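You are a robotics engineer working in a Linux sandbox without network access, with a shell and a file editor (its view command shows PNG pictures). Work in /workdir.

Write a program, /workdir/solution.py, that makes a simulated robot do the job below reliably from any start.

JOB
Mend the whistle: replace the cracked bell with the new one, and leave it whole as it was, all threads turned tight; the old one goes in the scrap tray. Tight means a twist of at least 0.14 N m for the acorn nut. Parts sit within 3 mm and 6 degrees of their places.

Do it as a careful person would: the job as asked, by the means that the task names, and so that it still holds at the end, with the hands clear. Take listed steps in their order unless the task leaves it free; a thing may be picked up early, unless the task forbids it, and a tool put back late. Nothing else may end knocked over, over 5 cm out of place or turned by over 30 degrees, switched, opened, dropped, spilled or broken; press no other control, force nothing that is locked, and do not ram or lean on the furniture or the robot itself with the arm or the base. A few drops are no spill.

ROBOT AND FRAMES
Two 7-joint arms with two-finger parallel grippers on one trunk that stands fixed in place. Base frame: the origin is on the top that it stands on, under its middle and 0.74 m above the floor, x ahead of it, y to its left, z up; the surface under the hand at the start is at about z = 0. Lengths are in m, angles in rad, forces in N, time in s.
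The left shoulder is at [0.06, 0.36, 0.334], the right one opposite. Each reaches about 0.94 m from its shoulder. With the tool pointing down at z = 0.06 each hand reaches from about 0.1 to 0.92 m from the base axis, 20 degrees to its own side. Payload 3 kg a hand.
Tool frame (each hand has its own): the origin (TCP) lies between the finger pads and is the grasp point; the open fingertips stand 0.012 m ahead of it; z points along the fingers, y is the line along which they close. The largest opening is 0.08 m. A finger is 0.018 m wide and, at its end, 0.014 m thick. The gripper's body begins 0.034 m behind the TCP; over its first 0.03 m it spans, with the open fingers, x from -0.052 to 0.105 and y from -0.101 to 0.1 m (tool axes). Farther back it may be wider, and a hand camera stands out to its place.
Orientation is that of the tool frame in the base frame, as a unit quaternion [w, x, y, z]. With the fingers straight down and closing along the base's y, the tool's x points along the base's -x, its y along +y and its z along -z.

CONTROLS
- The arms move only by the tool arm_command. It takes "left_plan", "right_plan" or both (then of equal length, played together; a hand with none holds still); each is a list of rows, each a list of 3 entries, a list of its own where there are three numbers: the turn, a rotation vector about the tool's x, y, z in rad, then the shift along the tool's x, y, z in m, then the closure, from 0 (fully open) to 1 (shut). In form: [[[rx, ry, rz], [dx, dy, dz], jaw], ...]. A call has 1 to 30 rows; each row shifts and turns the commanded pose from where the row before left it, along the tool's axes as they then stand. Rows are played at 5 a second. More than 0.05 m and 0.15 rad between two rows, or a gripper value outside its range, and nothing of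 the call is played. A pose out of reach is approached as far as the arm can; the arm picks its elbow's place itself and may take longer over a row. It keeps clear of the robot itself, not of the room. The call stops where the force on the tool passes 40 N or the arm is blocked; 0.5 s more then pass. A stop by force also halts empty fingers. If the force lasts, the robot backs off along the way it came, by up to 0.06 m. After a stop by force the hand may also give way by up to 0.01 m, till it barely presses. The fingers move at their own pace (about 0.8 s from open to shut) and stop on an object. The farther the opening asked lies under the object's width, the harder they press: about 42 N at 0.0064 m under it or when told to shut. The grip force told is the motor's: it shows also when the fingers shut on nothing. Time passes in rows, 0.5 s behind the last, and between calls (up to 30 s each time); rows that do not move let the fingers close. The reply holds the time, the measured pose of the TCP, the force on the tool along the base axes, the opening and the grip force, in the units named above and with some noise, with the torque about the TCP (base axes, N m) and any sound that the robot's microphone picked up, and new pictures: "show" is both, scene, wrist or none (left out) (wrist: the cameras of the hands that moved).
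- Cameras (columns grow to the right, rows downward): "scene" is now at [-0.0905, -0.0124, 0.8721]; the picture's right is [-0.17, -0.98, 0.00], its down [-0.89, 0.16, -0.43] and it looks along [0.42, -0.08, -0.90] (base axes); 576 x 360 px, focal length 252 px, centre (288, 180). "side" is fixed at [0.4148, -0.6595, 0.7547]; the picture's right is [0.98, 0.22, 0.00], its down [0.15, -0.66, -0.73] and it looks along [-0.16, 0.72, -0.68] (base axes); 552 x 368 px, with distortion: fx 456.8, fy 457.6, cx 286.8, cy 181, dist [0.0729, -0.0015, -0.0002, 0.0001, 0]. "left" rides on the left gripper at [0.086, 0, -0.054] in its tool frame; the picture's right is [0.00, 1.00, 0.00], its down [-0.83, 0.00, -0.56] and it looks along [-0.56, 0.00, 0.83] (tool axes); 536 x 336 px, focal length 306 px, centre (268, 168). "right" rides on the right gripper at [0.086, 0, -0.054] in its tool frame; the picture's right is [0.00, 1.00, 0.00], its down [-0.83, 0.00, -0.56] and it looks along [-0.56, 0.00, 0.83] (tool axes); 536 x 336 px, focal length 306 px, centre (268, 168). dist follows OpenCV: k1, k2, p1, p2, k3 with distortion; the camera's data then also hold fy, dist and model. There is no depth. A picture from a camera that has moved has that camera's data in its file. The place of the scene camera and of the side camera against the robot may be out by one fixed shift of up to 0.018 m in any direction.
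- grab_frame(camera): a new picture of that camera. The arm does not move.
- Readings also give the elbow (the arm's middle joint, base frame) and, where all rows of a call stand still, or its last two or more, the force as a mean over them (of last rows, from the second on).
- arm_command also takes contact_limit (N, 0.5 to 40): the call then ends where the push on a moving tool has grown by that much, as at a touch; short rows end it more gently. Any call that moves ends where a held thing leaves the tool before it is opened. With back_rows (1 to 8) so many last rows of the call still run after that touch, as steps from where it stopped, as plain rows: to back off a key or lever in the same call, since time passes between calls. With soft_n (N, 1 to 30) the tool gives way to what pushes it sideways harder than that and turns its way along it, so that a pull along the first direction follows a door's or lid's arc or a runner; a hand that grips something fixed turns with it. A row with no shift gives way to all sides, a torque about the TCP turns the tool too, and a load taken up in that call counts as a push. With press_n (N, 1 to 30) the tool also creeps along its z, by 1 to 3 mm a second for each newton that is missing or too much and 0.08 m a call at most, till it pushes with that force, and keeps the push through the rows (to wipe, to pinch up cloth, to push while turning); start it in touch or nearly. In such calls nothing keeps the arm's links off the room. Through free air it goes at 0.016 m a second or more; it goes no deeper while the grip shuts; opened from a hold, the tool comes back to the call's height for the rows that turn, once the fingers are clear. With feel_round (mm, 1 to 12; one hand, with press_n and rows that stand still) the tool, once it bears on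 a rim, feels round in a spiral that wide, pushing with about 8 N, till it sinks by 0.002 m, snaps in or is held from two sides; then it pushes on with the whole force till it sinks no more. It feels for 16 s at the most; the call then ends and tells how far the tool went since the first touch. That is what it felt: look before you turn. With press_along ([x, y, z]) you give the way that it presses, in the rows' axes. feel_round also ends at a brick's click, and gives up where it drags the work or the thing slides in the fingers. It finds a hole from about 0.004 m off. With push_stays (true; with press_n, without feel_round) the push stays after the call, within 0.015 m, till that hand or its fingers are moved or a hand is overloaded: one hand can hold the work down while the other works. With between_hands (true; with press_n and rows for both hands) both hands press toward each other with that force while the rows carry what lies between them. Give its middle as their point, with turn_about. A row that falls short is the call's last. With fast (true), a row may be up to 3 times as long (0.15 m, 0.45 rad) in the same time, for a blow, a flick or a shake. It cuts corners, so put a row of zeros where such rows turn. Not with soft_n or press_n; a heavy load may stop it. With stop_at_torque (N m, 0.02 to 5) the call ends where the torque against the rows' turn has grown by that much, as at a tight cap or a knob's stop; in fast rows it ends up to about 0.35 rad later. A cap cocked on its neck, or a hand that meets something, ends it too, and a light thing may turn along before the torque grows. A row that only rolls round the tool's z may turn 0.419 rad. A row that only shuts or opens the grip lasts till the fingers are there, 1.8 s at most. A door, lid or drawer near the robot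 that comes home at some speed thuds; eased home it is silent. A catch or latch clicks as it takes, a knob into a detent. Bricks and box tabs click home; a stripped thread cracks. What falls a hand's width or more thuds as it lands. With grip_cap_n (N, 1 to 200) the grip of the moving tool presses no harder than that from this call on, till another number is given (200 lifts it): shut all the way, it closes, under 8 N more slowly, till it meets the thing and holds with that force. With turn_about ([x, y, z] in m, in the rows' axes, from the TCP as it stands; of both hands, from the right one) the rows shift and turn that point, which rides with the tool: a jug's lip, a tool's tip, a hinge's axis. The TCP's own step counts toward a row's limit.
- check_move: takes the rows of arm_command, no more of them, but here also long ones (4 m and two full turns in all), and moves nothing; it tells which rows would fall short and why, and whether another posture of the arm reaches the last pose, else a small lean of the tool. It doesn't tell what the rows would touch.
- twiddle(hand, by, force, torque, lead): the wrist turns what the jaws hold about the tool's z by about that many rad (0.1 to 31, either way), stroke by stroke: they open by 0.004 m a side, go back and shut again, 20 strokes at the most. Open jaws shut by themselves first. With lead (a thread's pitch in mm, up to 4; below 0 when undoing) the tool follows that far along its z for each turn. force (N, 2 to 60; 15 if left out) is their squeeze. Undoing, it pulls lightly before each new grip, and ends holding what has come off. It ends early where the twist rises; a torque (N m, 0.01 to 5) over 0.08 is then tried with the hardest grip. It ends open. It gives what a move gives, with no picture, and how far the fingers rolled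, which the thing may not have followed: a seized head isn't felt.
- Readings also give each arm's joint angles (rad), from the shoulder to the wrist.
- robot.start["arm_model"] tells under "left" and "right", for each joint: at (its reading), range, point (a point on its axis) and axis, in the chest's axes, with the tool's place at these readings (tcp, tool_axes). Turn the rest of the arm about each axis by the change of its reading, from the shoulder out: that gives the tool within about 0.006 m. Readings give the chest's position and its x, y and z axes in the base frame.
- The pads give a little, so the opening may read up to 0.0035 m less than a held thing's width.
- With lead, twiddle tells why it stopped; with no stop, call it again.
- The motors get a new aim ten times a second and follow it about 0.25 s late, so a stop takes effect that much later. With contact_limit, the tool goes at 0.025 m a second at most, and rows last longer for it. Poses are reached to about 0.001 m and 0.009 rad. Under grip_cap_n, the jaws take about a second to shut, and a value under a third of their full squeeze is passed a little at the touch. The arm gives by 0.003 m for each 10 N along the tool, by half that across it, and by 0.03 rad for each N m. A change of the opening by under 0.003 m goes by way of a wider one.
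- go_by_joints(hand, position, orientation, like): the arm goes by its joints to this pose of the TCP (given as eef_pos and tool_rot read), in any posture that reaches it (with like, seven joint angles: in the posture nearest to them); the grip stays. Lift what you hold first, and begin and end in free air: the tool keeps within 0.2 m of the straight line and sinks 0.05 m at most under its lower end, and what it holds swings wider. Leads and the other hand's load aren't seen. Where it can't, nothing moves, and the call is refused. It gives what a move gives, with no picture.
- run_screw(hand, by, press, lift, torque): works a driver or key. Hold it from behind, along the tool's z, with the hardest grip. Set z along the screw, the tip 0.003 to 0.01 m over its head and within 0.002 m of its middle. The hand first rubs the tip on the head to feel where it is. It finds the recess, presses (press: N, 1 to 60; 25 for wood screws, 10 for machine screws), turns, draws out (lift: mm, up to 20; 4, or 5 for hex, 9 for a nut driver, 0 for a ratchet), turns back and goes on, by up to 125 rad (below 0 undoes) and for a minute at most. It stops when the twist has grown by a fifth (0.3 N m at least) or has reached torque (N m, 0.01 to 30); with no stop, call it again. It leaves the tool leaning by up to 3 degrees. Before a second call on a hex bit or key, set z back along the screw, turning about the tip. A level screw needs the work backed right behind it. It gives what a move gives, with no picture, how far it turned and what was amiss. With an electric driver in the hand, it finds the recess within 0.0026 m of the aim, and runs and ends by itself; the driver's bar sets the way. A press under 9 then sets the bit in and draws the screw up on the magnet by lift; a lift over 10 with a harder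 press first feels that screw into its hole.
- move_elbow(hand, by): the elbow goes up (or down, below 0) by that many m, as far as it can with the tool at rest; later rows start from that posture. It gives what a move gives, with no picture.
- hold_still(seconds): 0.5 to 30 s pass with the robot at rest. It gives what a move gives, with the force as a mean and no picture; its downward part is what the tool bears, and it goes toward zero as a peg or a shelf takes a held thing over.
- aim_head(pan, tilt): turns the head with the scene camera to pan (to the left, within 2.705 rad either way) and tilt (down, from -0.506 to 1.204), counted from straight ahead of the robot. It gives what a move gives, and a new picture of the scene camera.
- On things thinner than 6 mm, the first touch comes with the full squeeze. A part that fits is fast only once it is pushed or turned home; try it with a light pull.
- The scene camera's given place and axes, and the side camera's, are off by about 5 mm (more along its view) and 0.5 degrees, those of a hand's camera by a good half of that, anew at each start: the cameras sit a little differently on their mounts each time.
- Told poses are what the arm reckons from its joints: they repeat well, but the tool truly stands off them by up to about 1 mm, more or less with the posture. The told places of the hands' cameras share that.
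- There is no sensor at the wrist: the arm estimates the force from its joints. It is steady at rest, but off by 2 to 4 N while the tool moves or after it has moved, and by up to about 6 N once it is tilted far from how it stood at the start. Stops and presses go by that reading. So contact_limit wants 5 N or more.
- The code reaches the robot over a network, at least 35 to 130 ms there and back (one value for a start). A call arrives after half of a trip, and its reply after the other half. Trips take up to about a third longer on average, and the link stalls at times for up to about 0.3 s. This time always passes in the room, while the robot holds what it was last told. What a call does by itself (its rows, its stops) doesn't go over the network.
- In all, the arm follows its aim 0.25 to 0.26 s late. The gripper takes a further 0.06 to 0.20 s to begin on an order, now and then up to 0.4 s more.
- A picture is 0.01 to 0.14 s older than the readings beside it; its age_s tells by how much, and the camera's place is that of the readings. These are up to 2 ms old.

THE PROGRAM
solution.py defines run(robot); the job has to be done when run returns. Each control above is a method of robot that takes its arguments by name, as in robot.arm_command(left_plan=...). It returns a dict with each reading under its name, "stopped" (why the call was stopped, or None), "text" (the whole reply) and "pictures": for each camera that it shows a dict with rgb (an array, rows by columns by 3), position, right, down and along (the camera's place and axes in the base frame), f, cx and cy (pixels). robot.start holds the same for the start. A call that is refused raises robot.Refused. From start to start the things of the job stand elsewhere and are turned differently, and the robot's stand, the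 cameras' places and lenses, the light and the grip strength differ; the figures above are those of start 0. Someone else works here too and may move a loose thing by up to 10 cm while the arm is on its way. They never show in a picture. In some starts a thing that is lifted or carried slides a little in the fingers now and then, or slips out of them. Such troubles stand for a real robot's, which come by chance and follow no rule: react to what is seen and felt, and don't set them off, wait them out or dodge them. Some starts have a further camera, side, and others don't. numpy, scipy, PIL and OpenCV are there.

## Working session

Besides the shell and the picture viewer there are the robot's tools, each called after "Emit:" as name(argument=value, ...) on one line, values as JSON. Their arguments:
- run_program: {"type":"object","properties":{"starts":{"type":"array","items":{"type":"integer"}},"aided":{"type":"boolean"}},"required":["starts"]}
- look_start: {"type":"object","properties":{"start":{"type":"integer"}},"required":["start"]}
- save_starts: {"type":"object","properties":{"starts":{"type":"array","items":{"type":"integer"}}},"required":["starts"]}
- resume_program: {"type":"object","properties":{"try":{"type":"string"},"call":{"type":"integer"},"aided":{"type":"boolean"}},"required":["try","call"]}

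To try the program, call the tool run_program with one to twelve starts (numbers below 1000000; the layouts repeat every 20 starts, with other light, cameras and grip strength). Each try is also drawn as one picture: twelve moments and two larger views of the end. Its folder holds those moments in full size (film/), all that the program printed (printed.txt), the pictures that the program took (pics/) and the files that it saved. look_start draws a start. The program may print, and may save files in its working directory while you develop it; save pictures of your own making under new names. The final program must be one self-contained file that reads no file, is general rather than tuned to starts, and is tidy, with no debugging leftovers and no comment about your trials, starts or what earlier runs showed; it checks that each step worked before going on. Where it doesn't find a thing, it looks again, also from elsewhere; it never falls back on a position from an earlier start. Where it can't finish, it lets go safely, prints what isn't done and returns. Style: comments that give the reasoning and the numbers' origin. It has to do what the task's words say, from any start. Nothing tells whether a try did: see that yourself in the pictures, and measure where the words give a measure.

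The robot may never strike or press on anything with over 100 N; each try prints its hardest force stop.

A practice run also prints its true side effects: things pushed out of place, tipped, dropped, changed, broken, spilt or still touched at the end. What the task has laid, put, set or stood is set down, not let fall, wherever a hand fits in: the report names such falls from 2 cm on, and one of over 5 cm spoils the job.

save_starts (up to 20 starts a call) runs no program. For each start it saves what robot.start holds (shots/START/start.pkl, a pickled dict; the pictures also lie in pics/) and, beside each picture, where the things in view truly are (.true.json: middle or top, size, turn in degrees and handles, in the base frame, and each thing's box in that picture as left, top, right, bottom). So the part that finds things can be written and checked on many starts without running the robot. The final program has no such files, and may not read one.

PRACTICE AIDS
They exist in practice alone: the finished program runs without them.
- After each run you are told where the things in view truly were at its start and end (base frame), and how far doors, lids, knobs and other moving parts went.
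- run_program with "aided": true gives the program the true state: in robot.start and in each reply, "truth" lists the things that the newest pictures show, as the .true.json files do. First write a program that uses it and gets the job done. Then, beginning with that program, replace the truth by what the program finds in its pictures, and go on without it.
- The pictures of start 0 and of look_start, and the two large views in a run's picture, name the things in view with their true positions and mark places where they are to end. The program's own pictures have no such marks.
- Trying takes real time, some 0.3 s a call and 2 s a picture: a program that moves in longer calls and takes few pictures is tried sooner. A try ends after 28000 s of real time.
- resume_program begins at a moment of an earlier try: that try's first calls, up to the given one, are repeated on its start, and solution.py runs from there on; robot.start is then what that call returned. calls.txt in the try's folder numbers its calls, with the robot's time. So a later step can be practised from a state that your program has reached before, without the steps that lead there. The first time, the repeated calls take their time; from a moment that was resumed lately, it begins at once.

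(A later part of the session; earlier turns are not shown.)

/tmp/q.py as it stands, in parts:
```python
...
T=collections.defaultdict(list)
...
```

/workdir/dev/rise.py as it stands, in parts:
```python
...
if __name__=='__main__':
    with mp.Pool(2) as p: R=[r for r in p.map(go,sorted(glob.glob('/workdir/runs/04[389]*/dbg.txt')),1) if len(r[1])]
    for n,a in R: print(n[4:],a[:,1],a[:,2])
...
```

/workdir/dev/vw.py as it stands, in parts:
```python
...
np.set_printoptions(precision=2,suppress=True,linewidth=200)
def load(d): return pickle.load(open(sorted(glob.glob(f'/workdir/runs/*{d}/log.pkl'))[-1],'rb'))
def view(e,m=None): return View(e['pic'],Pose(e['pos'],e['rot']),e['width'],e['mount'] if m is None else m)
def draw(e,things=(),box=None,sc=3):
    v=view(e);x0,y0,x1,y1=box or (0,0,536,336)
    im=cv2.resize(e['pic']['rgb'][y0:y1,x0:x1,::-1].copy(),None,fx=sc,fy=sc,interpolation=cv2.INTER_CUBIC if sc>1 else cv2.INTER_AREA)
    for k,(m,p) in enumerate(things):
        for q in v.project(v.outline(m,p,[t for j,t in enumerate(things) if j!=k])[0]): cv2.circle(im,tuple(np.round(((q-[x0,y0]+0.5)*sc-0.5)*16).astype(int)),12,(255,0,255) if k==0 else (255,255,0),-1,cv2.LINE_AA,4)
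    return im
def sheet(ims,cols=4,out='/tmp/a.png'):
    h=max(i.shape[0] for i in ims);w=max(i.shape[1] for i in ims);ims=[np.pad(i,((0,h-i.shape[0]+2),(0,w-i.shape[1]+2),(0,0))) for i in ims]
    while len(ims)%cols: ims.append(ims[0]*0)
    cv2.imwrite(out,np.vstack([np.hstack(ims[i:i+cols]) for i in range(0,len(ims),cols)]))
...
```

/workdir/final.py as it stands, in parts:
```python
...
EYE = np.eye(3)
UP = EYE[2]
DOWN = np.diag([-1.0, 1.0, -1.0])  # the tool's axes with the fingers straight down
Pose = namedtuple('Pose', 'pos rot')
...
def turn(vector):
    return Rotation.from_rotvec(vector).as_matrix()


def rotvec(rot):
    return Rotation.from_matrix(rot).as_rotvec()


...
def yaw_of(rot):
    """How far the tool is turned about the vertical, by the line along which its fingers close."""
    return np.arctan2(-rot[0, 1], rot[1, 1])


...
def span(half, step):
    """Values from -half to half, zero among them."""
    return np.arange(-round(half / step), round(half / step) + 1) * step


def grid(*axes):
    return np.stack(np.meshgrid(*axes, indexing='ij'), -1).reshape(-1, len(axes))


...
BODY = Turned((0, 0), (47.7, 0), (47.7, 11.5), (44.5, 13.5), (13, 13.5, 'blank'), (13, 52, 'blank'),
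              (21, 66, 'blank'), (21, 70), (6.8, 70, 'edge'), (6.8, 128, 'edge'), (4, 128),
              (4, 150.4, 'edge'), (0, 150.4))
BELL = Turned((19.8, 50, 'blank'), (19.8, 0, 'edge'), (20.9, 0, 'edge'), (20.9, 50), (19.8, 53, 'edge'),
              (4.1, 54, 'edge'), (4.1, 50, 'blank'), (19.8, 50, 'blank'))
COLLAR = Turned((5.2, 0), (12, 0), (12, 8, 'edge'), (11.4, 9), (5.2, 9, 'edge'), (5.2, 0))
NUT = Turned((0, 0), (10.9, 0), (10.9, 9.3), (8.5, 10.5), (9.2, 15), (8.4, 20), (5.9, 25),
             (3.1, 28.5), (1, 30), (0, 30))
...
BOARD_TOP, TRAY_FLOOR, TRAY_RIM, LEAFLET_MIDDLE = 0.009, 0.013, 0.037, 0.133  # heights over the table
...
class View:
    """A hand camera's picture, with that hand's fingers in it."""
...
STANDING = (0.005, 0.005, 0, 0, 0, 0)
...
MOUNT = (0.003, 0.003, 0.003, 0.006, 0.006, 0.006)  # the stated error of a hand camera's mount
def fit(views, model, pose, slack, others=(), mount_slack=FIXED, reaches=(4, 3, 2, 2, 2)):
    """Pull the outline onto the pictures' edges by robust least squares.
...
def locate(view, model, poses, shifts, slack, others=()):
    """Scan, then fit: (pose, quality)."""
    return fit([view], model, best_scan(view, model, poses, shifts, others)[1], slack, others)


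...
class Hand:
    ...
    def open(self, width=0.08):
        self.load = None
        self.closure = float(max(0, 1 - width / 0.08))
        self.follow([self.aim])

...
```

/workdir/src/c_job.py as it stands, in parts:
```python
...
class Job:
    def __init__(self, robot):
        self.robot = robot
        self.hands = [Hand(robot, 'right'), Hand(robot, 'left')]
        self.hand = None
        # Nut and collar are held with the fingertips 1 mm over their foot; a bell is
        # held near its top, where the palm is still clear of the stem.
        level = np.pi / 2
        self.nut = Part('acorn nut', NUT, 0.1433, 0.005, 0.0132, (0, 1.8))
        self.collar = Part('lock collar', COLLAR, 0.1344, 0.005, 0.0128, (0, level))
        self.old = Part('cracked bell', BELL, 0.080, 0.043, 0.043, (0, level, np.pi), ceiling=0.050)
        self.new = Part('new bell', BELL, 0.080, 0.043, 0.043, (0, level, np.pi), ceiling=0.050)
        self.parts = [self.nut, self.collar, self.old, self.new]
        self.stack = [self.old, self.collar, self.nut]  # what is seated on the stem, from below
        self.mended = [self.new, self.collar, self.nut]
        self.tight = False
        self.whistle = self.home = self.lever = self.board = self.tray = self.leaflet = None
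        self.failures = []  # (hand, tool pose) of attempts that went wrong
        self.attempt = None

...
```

View /tmp/a.png

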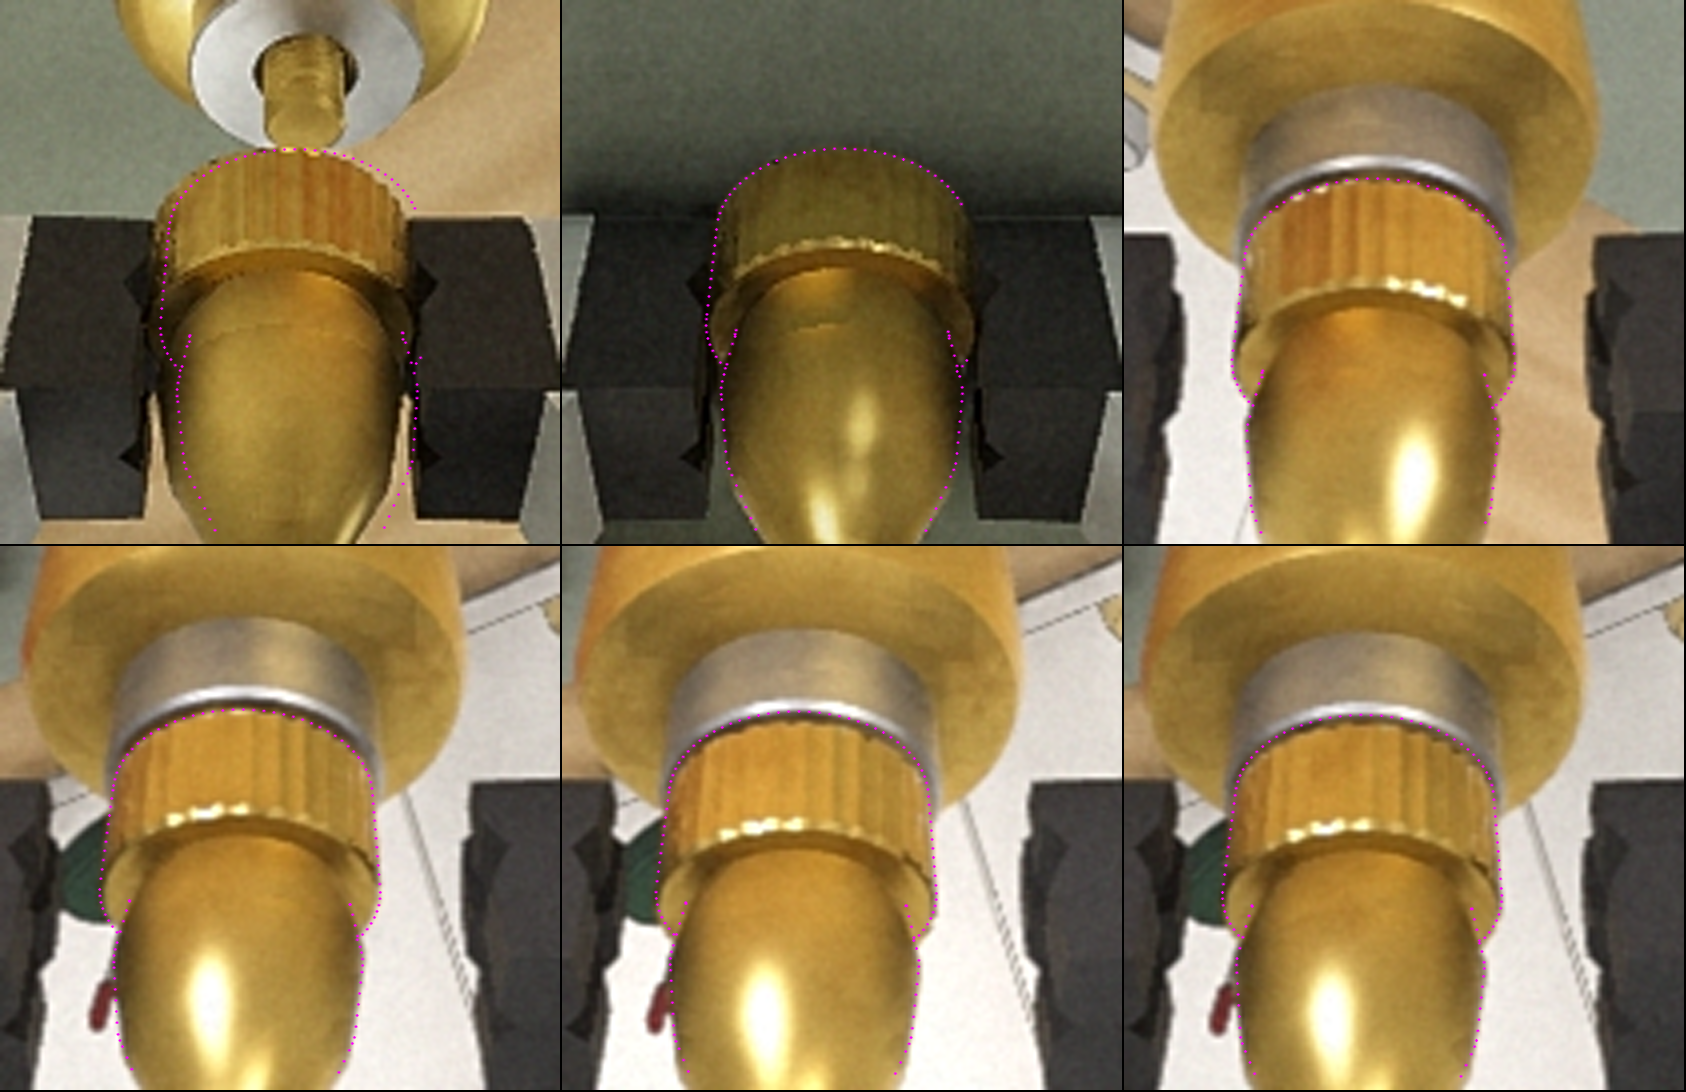

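```bash
cd /workdir && cat > /tmp/l5.py <<'E'
import sys;sys.path.insert(0,'/workdir/dev')
from vw import *
L=load('053_start169');e0,e=L[69],L[70];v=view(e)
hold=Pose(e0['rot'].T@(np.array([.3299,.0405,.009])-e0['pos']),DOWN);print(hold.pos*1e3)
p=Pose(e['pos']+e['rot']@hold.pos,e['rot']@DOWN);print(p.pos*1e3)
for x in(e0,e): print((view(x).eye-x['pos'])@x['rot']*1e3,x['pic'].get('age_s'),x['width'],x['pos'],rotvec(x['rot']@DOWN))
for r in((2,),(2,2),(4,3,2,2)):
    q=fit([v],[(NUT,0.)],p,(0,.001,0,0,0,0),reaches=r);print(q[0].pos*1e3,q[1])
sheet([draw(e,[([(NUT,0.0)],p)],(198,200,338,336),4)],1)
E
python3 /tmp/l5.py
```

```text
[ 0.38  0.8  14.  ]
[311.37 -76.68 172.81]
[ 86.18   0.93 -55.82] 0.014 0.0211 [0.33 0.04 0.02] [-0.01  0.    0.4 ]
[ 86.59  -0.63 -55.93] 0.044 0.0211 [ 0.31 -0.08  0.19] [-0.01  0.01  2.29]
[311.31 -76.73 172.81] 0.27055393666028976
[311.29 -76.75 172.81] 0.2632703895866871
[311.83 -76.27 172.81] 0.36892055363214316
```

View /tmp/a.png

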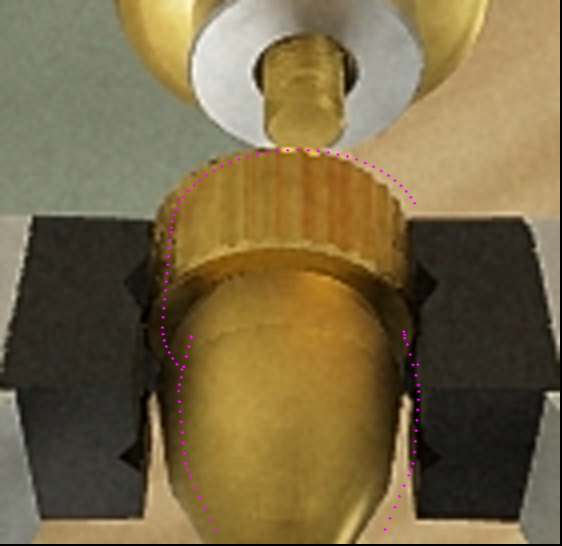

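```bash
cd /workdir && cat > /tmp/l6.py <<'E'
import sys;sys.path.insert(0,'/workdir/dev')
from vw import *
for d in('053_start169','053_start160','053_start166','053_start144'):
  L=load(d)
  for hand in('right','left'):
    E=[e for e in L if e['hand']==hand]
    if not E: continue
    D=np.array([(np.array(e['pic']['position'])-e['pos'])@e['rot']*1e3-[86,0,-54] for e in E])
    ax=lambda e:np.array([e['pic'][k] for k in('right','down','along')]).T
    N=np.array([[0,1,0],[-.83,0,-.56],[-.56,0,.83]]).T;N=Rotation.from_matrix(N).as_matrix()
    Rr=np.array([rotvec(e['rot'].T@Rotation.from_matrix(ax(e)).as_matrix()@N.T)*1e3 for e in E])
    print(d,hand,len(E),'pos mean',D.mean(0),'sd',D.std(0),'rot mean',Rr.mean(0),'sd',Rr.std(0))
    if d.endswith('169') and hand=='right':
        for k in list(range(0,14))+list(range(len(E)-26,len(E)-16)): e=E[k];print('  ',e['tag'][:9].ljust(9),e['pos'],'yaw %.2f'%yaw_of(e['rot']),D[k],Rr[k])
E
python3 /tmp/l6.py; cat runs/053_start169/pics/$(ls runs/053_start169/pics | grep json | sed -n 20p) | head -c 700
```

```text
053_start169 right 61 pos mean [-0.01  0.45  0.05] sd [0.3  0.34 0.16] rot mean [-0.55 -2.67 -0.27] sd [0.88 0.87 0.83]
   lookouts  [0.32 0.03 0.42] yaw -0.00 [-0.03  0.56 -0.11] [-1.54 -3.89 -0.61]
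   calibrate [ 0.31 -0.08  0.3 ] yaw -0.00 [-0.21  0.59  0.13] [-1.3  -2.67  0.6 ]
   calibrate [ 0.31 -0.08  0.21] yaw -0.70 [0.06 0.51 0.02] [ 1.02 -1.91 -0.3 ]
   calibrate [ 0.31 -0.08  0.21] yaw 1.70 [-0.02 -0.87 -0.07] [-2.38 -4.37 -0.3 ]
   calibrate [ 0.31 -0.08  0.21] yaw 0.50 [-0.32  0.18  0.13] [-1.32 -4.62 -0.96]
   lookouts  [0.32 0.03 0.42] yaw 0.00 [-0.11  0.49 -0.03] [ 1.07 -3.01 -1.27]
   lookouts  [ 0.34 -0.08  0.42] yaw 0.01 [-0.01  0.52 -0.07] [-1.34 -1.87  0.71]
   lookouts  [ 0.34 -0.08  0.42] yaw 0.00 [-0.19  0.49 -0.09] [-1.25 -4.04  0.51]
   inspect   [ 0.22 -0.02  0.13] yaw -0.10 [-0.23  0.53  0.03] [-1.51 -1.75 -1.27]
   inspect   [ 0.22 -0.02  0.13] yaw 1.70 [-0.03 -0.65  0.18] [-2.01 -4.17 -0.33]
   check_ste [ 0.31 -0.08  0.21] yaw -0.00 [-0.3  0.5  0. ] [-0.7  -2.78 -0.21]
   see_nut   [ 0.31 -0.08  0.17] yaw -0.70 [0.25 0.79 0.24] [-0.56 -2.72 -0.5 ]
   take      [ 0.31 -0.08  0.16] yaw -0.70 [0.47 0.74 0.14] [-0.19 -2.61 -0.82]
   see_nut   [ 0.31 -0.08  0.17] yaw -0.70 [-0.19  0.5   0.02] [-0.36 -1.56 -0.25]
   see_nut   [ 0.31 -0.08  0.17] yaw -0.70 [ 0.22  0.78 -0.12] [ 1.16 -0.54  0.18]
   take      [ 0.31 -0.08  0.17] yaw -0.69 [0.54 0.85 0.15] [ 0.34 -3.06  1.24]
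   set_down  [0.33 0.04 0.05] yaw 0.40 [0.05 0.42 0.08] [-0.74 -3.7   0.65]
   has_follo [0.33 0.04 0.02] yaw 0.40 [-0.49  0.68  0.27] [-0.88 -2.94 -0.36]
   set_down  [0.33 0.04 0.09] yaw 0.40 [-0.33  0.29 -0.09] [-2.44 -3.27 -0.41]
   check_ste [ 0.31 -0.08  0.21] yaw 0.01 [-0.2   0.31  0.1 ] [-0.9  -2.42 -0.84]
   take      [ 0.31 -0.08  0.16] yaw -0.00 [0.11 0.52 0.37] [-1.79 -3.78  0.32]
   set_down  [0.25 0.07 0.05] yaw 0.40 [-0.09  0.43  0.2 ] [-0.05 -2.7  -1.38]
   has_follo [0.25 0.07 0.02] yaw 0.40 [-0.45  0.38  0.1 ] [-1.05 -2.19  2.16]
   set_down  [0.25 0.07 0.07] yaw 0.40 [-0.18  0.5  -0.01] [-1.3  -2.26  2.15]
053_start169 left 24 pos mean [-0.76  0.35  0.59] sd [0.39 0.39 0.17] rot mean [-0.67 -3.08 -0.17] sd [0.83 0.89 0.81]
053_start160 right 56 pos mean [0.33 0.53 0.14] sd [0.39 0.22 0.17] rot mean [-0.91 -4.19 -0.1 ] sd [1.04 1.02 0.72]
053_start160 left 53 pos mean [-0.45  0.84  0.68] sd [0.55 0.46 0.21] rot mean [-0.9  -4.01 -0.2 ] sd [0.79 0.99 0.84]
053_start166 right 93 pos mean [0.47 0.28 0.15] sd [0.52 0.35 0.17] rot mean [-0.72 -3.21 -0.72] sd [0.97 1.23 0.83]
053_start144 right 92 pos mean [ 0.5  -0.24  0.13] sd [0.32 0.45 0.17] rot mean [-0.85 -3.63  0.51] sd [1.11 1.34 0.79]
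{"position": [0.2441, -0.0229, 0.2205], "right": [0.6437, 0.7652, -0.0037], "down": [0.6326, -0.5294, 0.5653], "along": [0.4307, -0.3663, -0.8249], "f": 306.4, "cx": 268.0, "cy": 168.0, "age_s": 0.04}
```

```bash
cd /workdir && cat > /tmp/l7.py <<'E'
import sys;sys.path.insert(0,'/workdir/dev')
from vw import *
import re,multiprocessing as mp
cv2.setNumThreads(1)
def go(d):
  L=load(d);out=[];T=open(glob.glob('/workdir/runs/'+d+'/dbg.txt')[0]).read()
  for hand in('right','left'):
    E=[e for e in L if e['hand']==hand]
    if not E: continue
    A=np.vstack([np.hstack([e['rot'],EYE]) for e in E]);y=np.hstack([np.array(e['pic']['position'])-e['pos'] for e in E])
    x=np.linalg.lstsq(A,y,rcond=None)[0];o='%s %s b %s res %s'%(d[4:],hand[0],x[3:5]*1e3,(A@x-y).reshape(-1,3).std(0)*1e3)
    C=[e for e in E if e['tag']=='calibrate'][:4];k=[i for i,e in enumerate(L) if e is C[-1]][0]
    w=np.array(re.search(r'#%d calibrate whistle body q \S+ \[(.*?)\]'%k,T)[1].split(),float)/1e3;W=Pose(np.r_[w[0],w[1]+.001,BOARD_TOP],EYE)
    model=[(BODY,0.0)]+([(BELL,.08),(COLLAR,.1344),(NUT,.1433)] if k<8 else [])
    if k>8: out.append(o);continue
    cam=(np.array(E[0]['pic']['position'])-E[0]['pos'])@E[0]['rot']
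    for rigid in(0,1):
        def V(e,m): return View(dict(e['pic'],position=e['pos']+e['rot']@cam) if rigid else e['pic'],Pose(e['pos'],e['rot']),e['width'],m)
        vs=[V(e,np.zeros(6)) for e in C];p,q=fit(vs,model,W,STANDING,(),MOUNT,reaches=(14,12,10,8,6,4,3,2,2,2));m=vs[0].mount;ys=[]
        for mm in re.finditer(r'#(\d+) see_resting_load (.*?) q \S+ \[(.*?)\]',T):
            e=L[int(mm[1])];c=np.array(mm[3].split(),float)/1e3;sh={'bell':BELL,'acorn nut':NUT,'lock collar':COLLAR}[mm[2]]
            if e['hand']!=hand or c[2]>.05: continue
            r=e['rot']@DOWN;r=turn(UP*yaw_of(e['rot']));pp,qq=locate(V(e,m),[(sh,0.)],[Pose(c-UP*sh.height/2,r)],grid(span(.002,.0004),span(.002,.0004),[0.]),STANDING)
            ys.append(((pp.pos-e['pos'])@e['rot'])[1]*1e3)
        o+=' | q %.2f hold y %s'%(q,np.round(ys,1))
    out.append(o)
  return '\n'.join(out)
with mp.Pool(2) as p: print('\n'.join(p.map(go,[f.split('/')[-1] for f in sorted(glob.glob('/workdir/runs/053_*')+glob.glob('/workdir/runs/049_*'))],1)))
E
python3 /tmp/l7.py
```

```text
start144 r b [-0.44 -0.45] res [0.17 0.16 0.18] | q 0.73 hold y [-0.   0.1 -0.3] | q 0.74 hold y [0.3 0.3 0. ]
start145 r b [-0.21  0.45] res [0.16 0.17 0.15] | q 0.80 hold y [0.5 0.5 0.5] | q 0.80 hold y [-0.1  0.  -0. ]
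start147 r b [-0.22 -0.42] res [0.17 0.19 0.16] | q 0.80 hold y [-0.1 -0.2 -0.2] | q 0.81 hold y [0.3 0.2 0. ]
start151 r b [-0.38 -0.23] res [0.16 0.17 0.17] | q 0.81 hold y [-0.1 -0.3] | q 0.80 hold y [ 0.2 -0. ]
start151 l b [-0.69  0.38] res [0.09 0.14 0.17]
start152 r b [ 0.43 -0.25] res [0.16 0.19 0.18] | q 0.79 hold y [-0.5] | q 0.78 hold y [-0.4]
start152 l b [ 0.23 -1.02] res [0.17 0.16 0.16]
start153 r b [-0.21 -0.48] res [0.16 0.17 0.17] | q 0.79 hold y [-0.7 -0.7 -0.7] | q 0.80 hold y [-0.2 -0.1 -0. ]
start154 r b [-0.68 -0.03] res [0.17 0.14 0.16] | q 0.75 hold y [0.5 0.5 0.6] | q 0.75 hold y [-0.1  0.2  0.2]
start155 r b [-0.62 -0.2 ] res [0.16 0.17 0.14] | q 0.73 hold y [0.3 0.1 0.1 0. ] | q 0.73 hold y [0.3 0.2 0.4 0.3]
start155 l b [-1.2   0.47] res [0.18 0.16 0.11]
start156 r b [-0.16 -0.39] res [0.18 0.17 0.14] | q 0.70 hold y [-0.1 -0.3  0.3  0.1 -0. ] | q 0.69 hold y [-0.1  0.1 -0.   0.2  0. ]
start157 r b [-0.56 -0.21] res [0.16 0.16 0.17] | q 0.73 hold y [-0.1 -0.6 -0. ] | q 0.73 hold y [0.1 0.  0.1]
start158 r b [-0.38  0.46] res [0.17 0.16 0.17] | q 0.83 hold y [0.8 0.5 0.5] | q 0.83 hold y [-0.2 -0.3 -0.2]
start159 r b [-0.48  0.41] res [0.16 0.15 0.18] | q 0.75 hold y [1.  0.4 0.6] | q 0.73 hold y [0.4 0.1 0. ]
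start144 r b [-0.41 -0.46] res [0.18 0.16 0.17] | q 0.74 hold y [ 0.3  0.1 -0.3] | q 0.74 hold y [0.3 0.4 0.4]
start152 r b [ 0.47 -0.28] res [0.16 0.17 0.17] | q 0.79 hold y [-0.5 -0.6 -0.5] | q 0.78 hold y [-0.2 -0.  -0.1]
start155 r b [-0.57 -0.19] res [0.16 0.13 0.18] | q 0.74 hold y [0.4 0.5] | q 0.74 hold y [0.8 0.7]
start155 l b [-1.09  0.66] res [0.17 0.18 0.15]
start159 r b [-0.49  0.47] res [0.17 0.17 0.16] | q 0.74 hold y [0.8 0.8 0.6] | q 0.74 hold y [0.  0.1 0.1]
start160 r b [-0.07  0.66] res [0.17 0.15 0.17] | q 0.74 hold y [0.7] | q 0.74 hold y [0.3]
start160 l b [0.85 0.96] res [0.17 0.14 0.2 ]
start161 r b [0.12 0.54] res [0.17 0.15 0.18] | q 0.81 hold y [0.5 0.4 0.4 0.5] | q 0.81 hold y [ 0.2 -0.   0.3  0.4]
start162 r b [-0.68  0.17] res [0.15 0.15 0.16] | q 0.79 hold y [0.8 1.  1.1] | q 0.79 hold y [0.3 0.2 0.2]
start163 r b [0.26 0.37] res [0.17 0.13 0.15] | q 0.81 hold y [ 0.6 -0.3  0.3] | q 0.80 hold y [ 0.1 -0.1 -0. ]
start166 r b [-0.56  0.43] res [0.17 0.17 0.17] | q 0.83 hold y [1.  0.8 1. ] | q 0.83 hold y [0.3 0.4 0.4]
start168 r b [-0.69 -0.23] res [0.16 0.19 0.16] | q 0.77 hold y [ 0.2 -0.   0.6] | q 0.78 hold y [0.3 0.3 0.4]
start168 l b [-1.25  0.76] res [0.15 0.1  0.13]
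start169 r b [0.4  0.55] res [0.16 0.16 0.16] | q 0.83 hold y [0.6 0.7 0.8] | q 0.83 hold y [ 0.2  0.  -0.1]
start169 l b [1.07 0.1 ] res [0.14 0.19 0.13]
start170 r b [ 0.42 -0.39] res [0.16 0.17 0.16] | q 0.71 hold y [-0.2 -0.3 -0.2] | q 0.72 hold y [0.2 0.1 0.2]
```

```bash
cd /workdir && cat mk.sh && wc -l src/*.py && cat src/b_hand.py
```

```text
#!/bin/bash
cd /workdir; cat src/a_vision.py src/b_hand.py src/c_job.py > final.py; cat final.py "$@" > solution.py; python3 -m pyflakes final.py 2>/dev/null; python3 -c "import ast;ast.parse(open('solution.py').read())"
  442 src/a_vision.py
  226 src/b_hand.py
  922 src/c_job.py
  170 src/v0.py
 1760 total


# ---------------------------------------------------------------------- arms

TRAVEL = 0.245  # TCP height at which a carried bell passes 2 cm over the whistle
TOUCH = 7       # N; the force reading strays by up to 4 N while the arm moves
HOLD = 22       # N; ample for parts of under 200 g, and light enough to let go cleanly
HARDEST = 200   # N; lifts the cap on the grip
WRIST = 0.21    # how far the wrist's joints lie behind the TCP
GAP = 0.014     # by which the fingers open wider than a part: several times the error of seeing it


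class Trouble(Exception):
    """A step has not worked; it may be tried again."""


class NoWay(Trouble):
    """No pose of the hand for a step is both clear and within reach."""


def travel_height(*rots):
    """The TCP height for crossing the board: a leaning hand hangs lower by up to its half width."""
    return TRAVEL + 0.11 * max(np.sin(tilt(rot @ DOWN)) for rot in rots)


class Hand:
    """One arm. Rows count from the commanded pose, so that is kept here as `aim`."""

    def __init__(self, robot, name):
        self.robot, self.name = robot, name
        self.side = 1 if name == 'left' else -1
        self.shoulder = np.array([0.06, 0.36 * self.side, 0.334])
        self.middle = -0.8 * self.side  # the yaw that comes naturally when it reaches across to the board
        # A place ahead of its own base and well over the leaflet, from which all ways are open.
        self.gate = np.array([0.43, 0.42 * self.side, 0.40])
        self.reading = robot.start
        self.aim = self.pose
        self.closure = 0.0
        self.mount = None  # the camera's correction, once it has been measured
        self.load = None   # the part in the fingers
        self.hold = None   # its pose in the tool's axes

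    @property
    def pose(self):
        quaternion = np.roll(self.reading[self.name + '_tool_rot'], -1)
        return Pose(np.array(self.reading[self.name + '_eef_pos']), Rotation.from_quat(quaternion).as_matrix())

    @property
    def yaw(self):
        return yaw_of(self.aim.rot)

    @property
    def opening(self):
        return self.reading[self.name + '_grip_width']

    @property
    def load_pose(self):
        pos, rot = self.pose
        return Pose(pos + rot @ self.hold.pos, rot @ self.hold.rot)

    @load_pose.setter
    def load_pose(self, pose):
        pos, rot = self.pose
        self.hold = Pose(rot.T @ (pose.pos - pos), rot.T @ pose.rot)

    @property
    def holds_straight(self):
        """Whether the held part stands in line with the fingers, as it must to go on the stem."""
        return tilt(DOWN @ self.hold.rot) < 0.25

    def within_range(self, yaw, place):
        """The yaw, give or take whole turns, that is nearest to the middle of the wrist's range there."""
        x, y, _ = place - self.shoulder
        middle = np.arctan2(y, x) - np.pi / 4 * self.side
        return middle + (yaw - middle + np.pi) % (2 * np.pi) - np.pi

    def effort(self, yaw, place):
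        """The cost of a yaw, for choosing among poses."""
        return 0.2 * abs(self.within_range(yaw, place) - self.middle / 2)

    def rows(self, poses):
        return [[rotvec(a.rot.T @ b.rot).tolist(), (a.rot.T @ (b.pos - a.pos)).tolist(), self.closure]
                for a, b in zip([self.aim, *poses], poses)]

    def reaches(self, poses):
        try:
            return self.robot.check_move(**{self.name + '_plan': self.rows(poses)})['text'].startswith('every')
        except self.robot.Refused:
            return False

    def follow(self, poses, **options):
        """Play one row for each pose. Returns why the arm stopped early, or None."""
        for k in range(0, len(poses), 30):
            piece = poses[k:k + 30]
            self.reading = self.robot.arm_command(**{self.name + '_plan': self.rows(piece)}, **options)
            stopped = self.reading['stopped']
            self.aim = self.pose if stopped else piece[-1]
            if self.load and self.opening < 0.015:  # no part is under 18 mm across, the stem is 14 at most
                part, self.load = self.load, None
                part.lose(self.pose.pos)
                raise Trouble(f'the {part.name} slipped out of the fingers')
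            if stopped:
                return stopped
        return None

    def move(self, pos, rot=None, step=0.03, **options):
        """Go in a straight line. Returns why the arm stopped early, or None."""
        start, goal = self.aim, Pose(pos, self.aim.rot if rot is None else rot)
        swing = rotvec(start.rot.T @ goal.rot)
        n = int(max(np.linalg.norm(goal.pos - start.pos) / step, np.linalg.norm(swing) / 0.14)) + 1
        return self.follow([Pose(start.pos + (goal.pos - start.pos) * k / n, start.rot @ turn(swing * k / n))
                            for k in range(1, n + 1)], **options)

    def go(self, pos, rot=None, within=0.003, **options):
        """Move and make sure of arriving: the arm can fall short without a stop."""
        rot = self.aim.rot if rot is None else rot
        for _ in range(3):
            stopped = self.move(pos, rot, **options)
            miss, twist = np.linalg.norm(self.pose.pos - pos), between(self.pose.rot, rot)
            if not stopped and miss < within and twist < max(0.008, 10 * within):
                return
            self.aim = self.pose  # so the next move adds just what is missing
            if stopped and 'contact_limit' not in options:
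                break
        if miss > 0.003 or twist > 0.05:
            raise Trouble(f'the {self.name} hand stopped {miss * 1000:.0f} mm short of its aim')
        self.aim = Pose(pos, rot)

    def settle(self, pos, rot=None):
        self.go(pos, rot, within=0.0004)

    def way(self, goal):
        """The poses on the way to another: up clear of everything, across, and straight down."""
        pos, rot = self.aim
        if apart(pos, goal.pos) < 0.02 and between(rot, goal.rot) < 0.2:
            return [goal]
        height = travel_height(rot, goal.rot)
        poses = [Pose(np.r_[pos[:2], height], rot)] if pos[2] < height - 0.002 else []
        start, over = [self.aim, *poses][-1], Pose(np.r_[goal.pos[:2], max(height, goal.pos[2])], goal.rot)
        # A wide swing goes by stages, since the short way round may pass the wrist's stop.
        yaws = [self.within_range(yaw_of(pose.rot), pose.pos) for pose in (start, over)]
        count = int(abs(yaws[1] - yaws[0]) / 2) + 2
        stages = zip(np.linspace(start.pos, over.pos, count), map(facing, np.linspace(*yaws, count)))
        poses += [Pose(*stage) for stage in stages][1:-1] + [over]
        return poses + [goal] * bool(goal.pos[2] < height)

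    def travel(self, pos, rot):
        for pose in self.way(Pose(pos, rot)):
            if pose.pos[2] < TRAVEL - 0.04:
                self.go(*pose, contact_limit=TOUCH + 3)
            else:
                self.go(*pose)

    def take_posture(self, pose, first_joint, third_joint):
        """Go by the joints, to a posture with the elbow up. The two arms read alike when mirrored."""
        with suppress(self.robot.Refused):
            quaternion = np.roll(Rotation.from_matrix(pose.rot).as_quat(), 1)
            self.reading = self.robot.go_by_joints(
                hand=self.name, position=pose.pos.tolist(), orientation=quaternion.tolist(),
                like=[first_joint, 0, third_joint, 1.85, 0, 1.25, 0])
        self.aim = self.pose

    def go_to_gate(self):
        with suppress(self.robot.Refused):  # the elbow drifts to the side over many rows
            self.reading = self.robot.move_elbow(hand=self.name, by=0.3)
        self.aim = self.pose
        try:
            self.travel(self.gate, DOWN)
        except Trouble:
            # Rows cannot turn back a wrist that has flipped over. A move by the joints
            # can, but it swings wide, so it is made high up and well off the wall.
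            x, y, z = self.pose.pos - WRIST * (self.pose.rot[:, 2] + UP)
            self.take_posture(Pose(np.array([np.clip(x, 0.28, 0.33), y, max(z, 0.4)]), DOWN), 0.8, 0)
            self.travel(self.gate, DOWN)

    def park(self):
        """Stretch out to the side, so that the elbow too is out of the other arm's way."""
        self.go_to_gate()
        self.go(np.array([0.30, 0.88 * self.side, 0.40]), facing(self.side), step=0.04)
        # With the upper arm upright, the first and third joints turn against each other
        # while the hand stays put. That brings the shoulder's narrow side round to the board.
        self.take_posture(self.aim, 0.8, -1.95)

    def unpark(self):
        self.take_posture(self.aim, -1.15, 0)
        self.go_to_gate()

    def open(self, width=0.08):
        self.load = None
        self.closure = float(max(0, 1 - width / 0.08))
        self.follow([self.aim])

    def shut(self, force):
        self.closure = 1.0
        self.follow([self.aim], grip_cap_n=force)

    def look(self):
        """A picture after a row of rest, since pictures are older than their readings."""
        self.follow([self.aim], show='wrist')
        mount = np.zeros(6) if self.mount is None else self.mount
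        return View(self.reading['pictures'][self.name], self.pose, self.opening, mount)

    def screw(self, axis, angle, sink=0.0, step=0.3, **options):
        """Turn clockwise about an upright axis while going down by `sink`."""
        if tilt(self.aim.rot @ DOWN) > 1e-6 or apart(self.aim.pos, axis) > 1e-6:
            step = min(step, 0.14)  # only a pure roll may take longer rows
        n = int(abs(angle) / step) + 1
        pos, rot = self.aim
        turns = [(turn(-UP * angle * k / n), sink * k / n) for k in range(1, n + 1)]
        return self.follow([Pose(axis + by @ (pos - axis) - UP * down, by @ rot) for by, down in turns], **options)


@lru_cache(maxsize=None)
def hand_points(width):
    """Points on the hand in the tool's axes, and on the space that its fingers sweep to close on that width."""
    outer = (width + GAP) / 2
    finger = np.vstack([block((-0.009, 0, -0.012), (0.009, outer + 0.016, 0.012), 0.004),
                        block((-0.011, outer, -0.034), (0.011, outer + 0.028, -0.012), 0.006)])
    # Within the stated bounds the hand is slim. These sizes, with 2 mm to spare, are from
    # touching the table with it at many leans and from pictures of it.
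    palm = block((-0.019, -0.103, -0.150), (0.019, 0.103, -0.033), 0.008)
    back = block((-0.054, -0.019, -0.085), (-0.019, 0.019, -0.044), 0.008)
    camera = block((-0.014, -0.014, -0.026), (0.014, 0.014, 0.0), 0.008) @ turn([0, 0.594, 0]) + [0.086, 0, -0.055]
    rod = block((0.019, -0.008, -0.100), (0.080, 0.008, -0.070), 0.008)
    wrist = [ring(0.047 if z < 0.15 else 0.08, -z, 36) for z in np.arange(0.098, 0.3, 0.013)]
    return np.vstack([finger, finger * [1, -1, 1], palm, back, camera, rod, *wrist])
```

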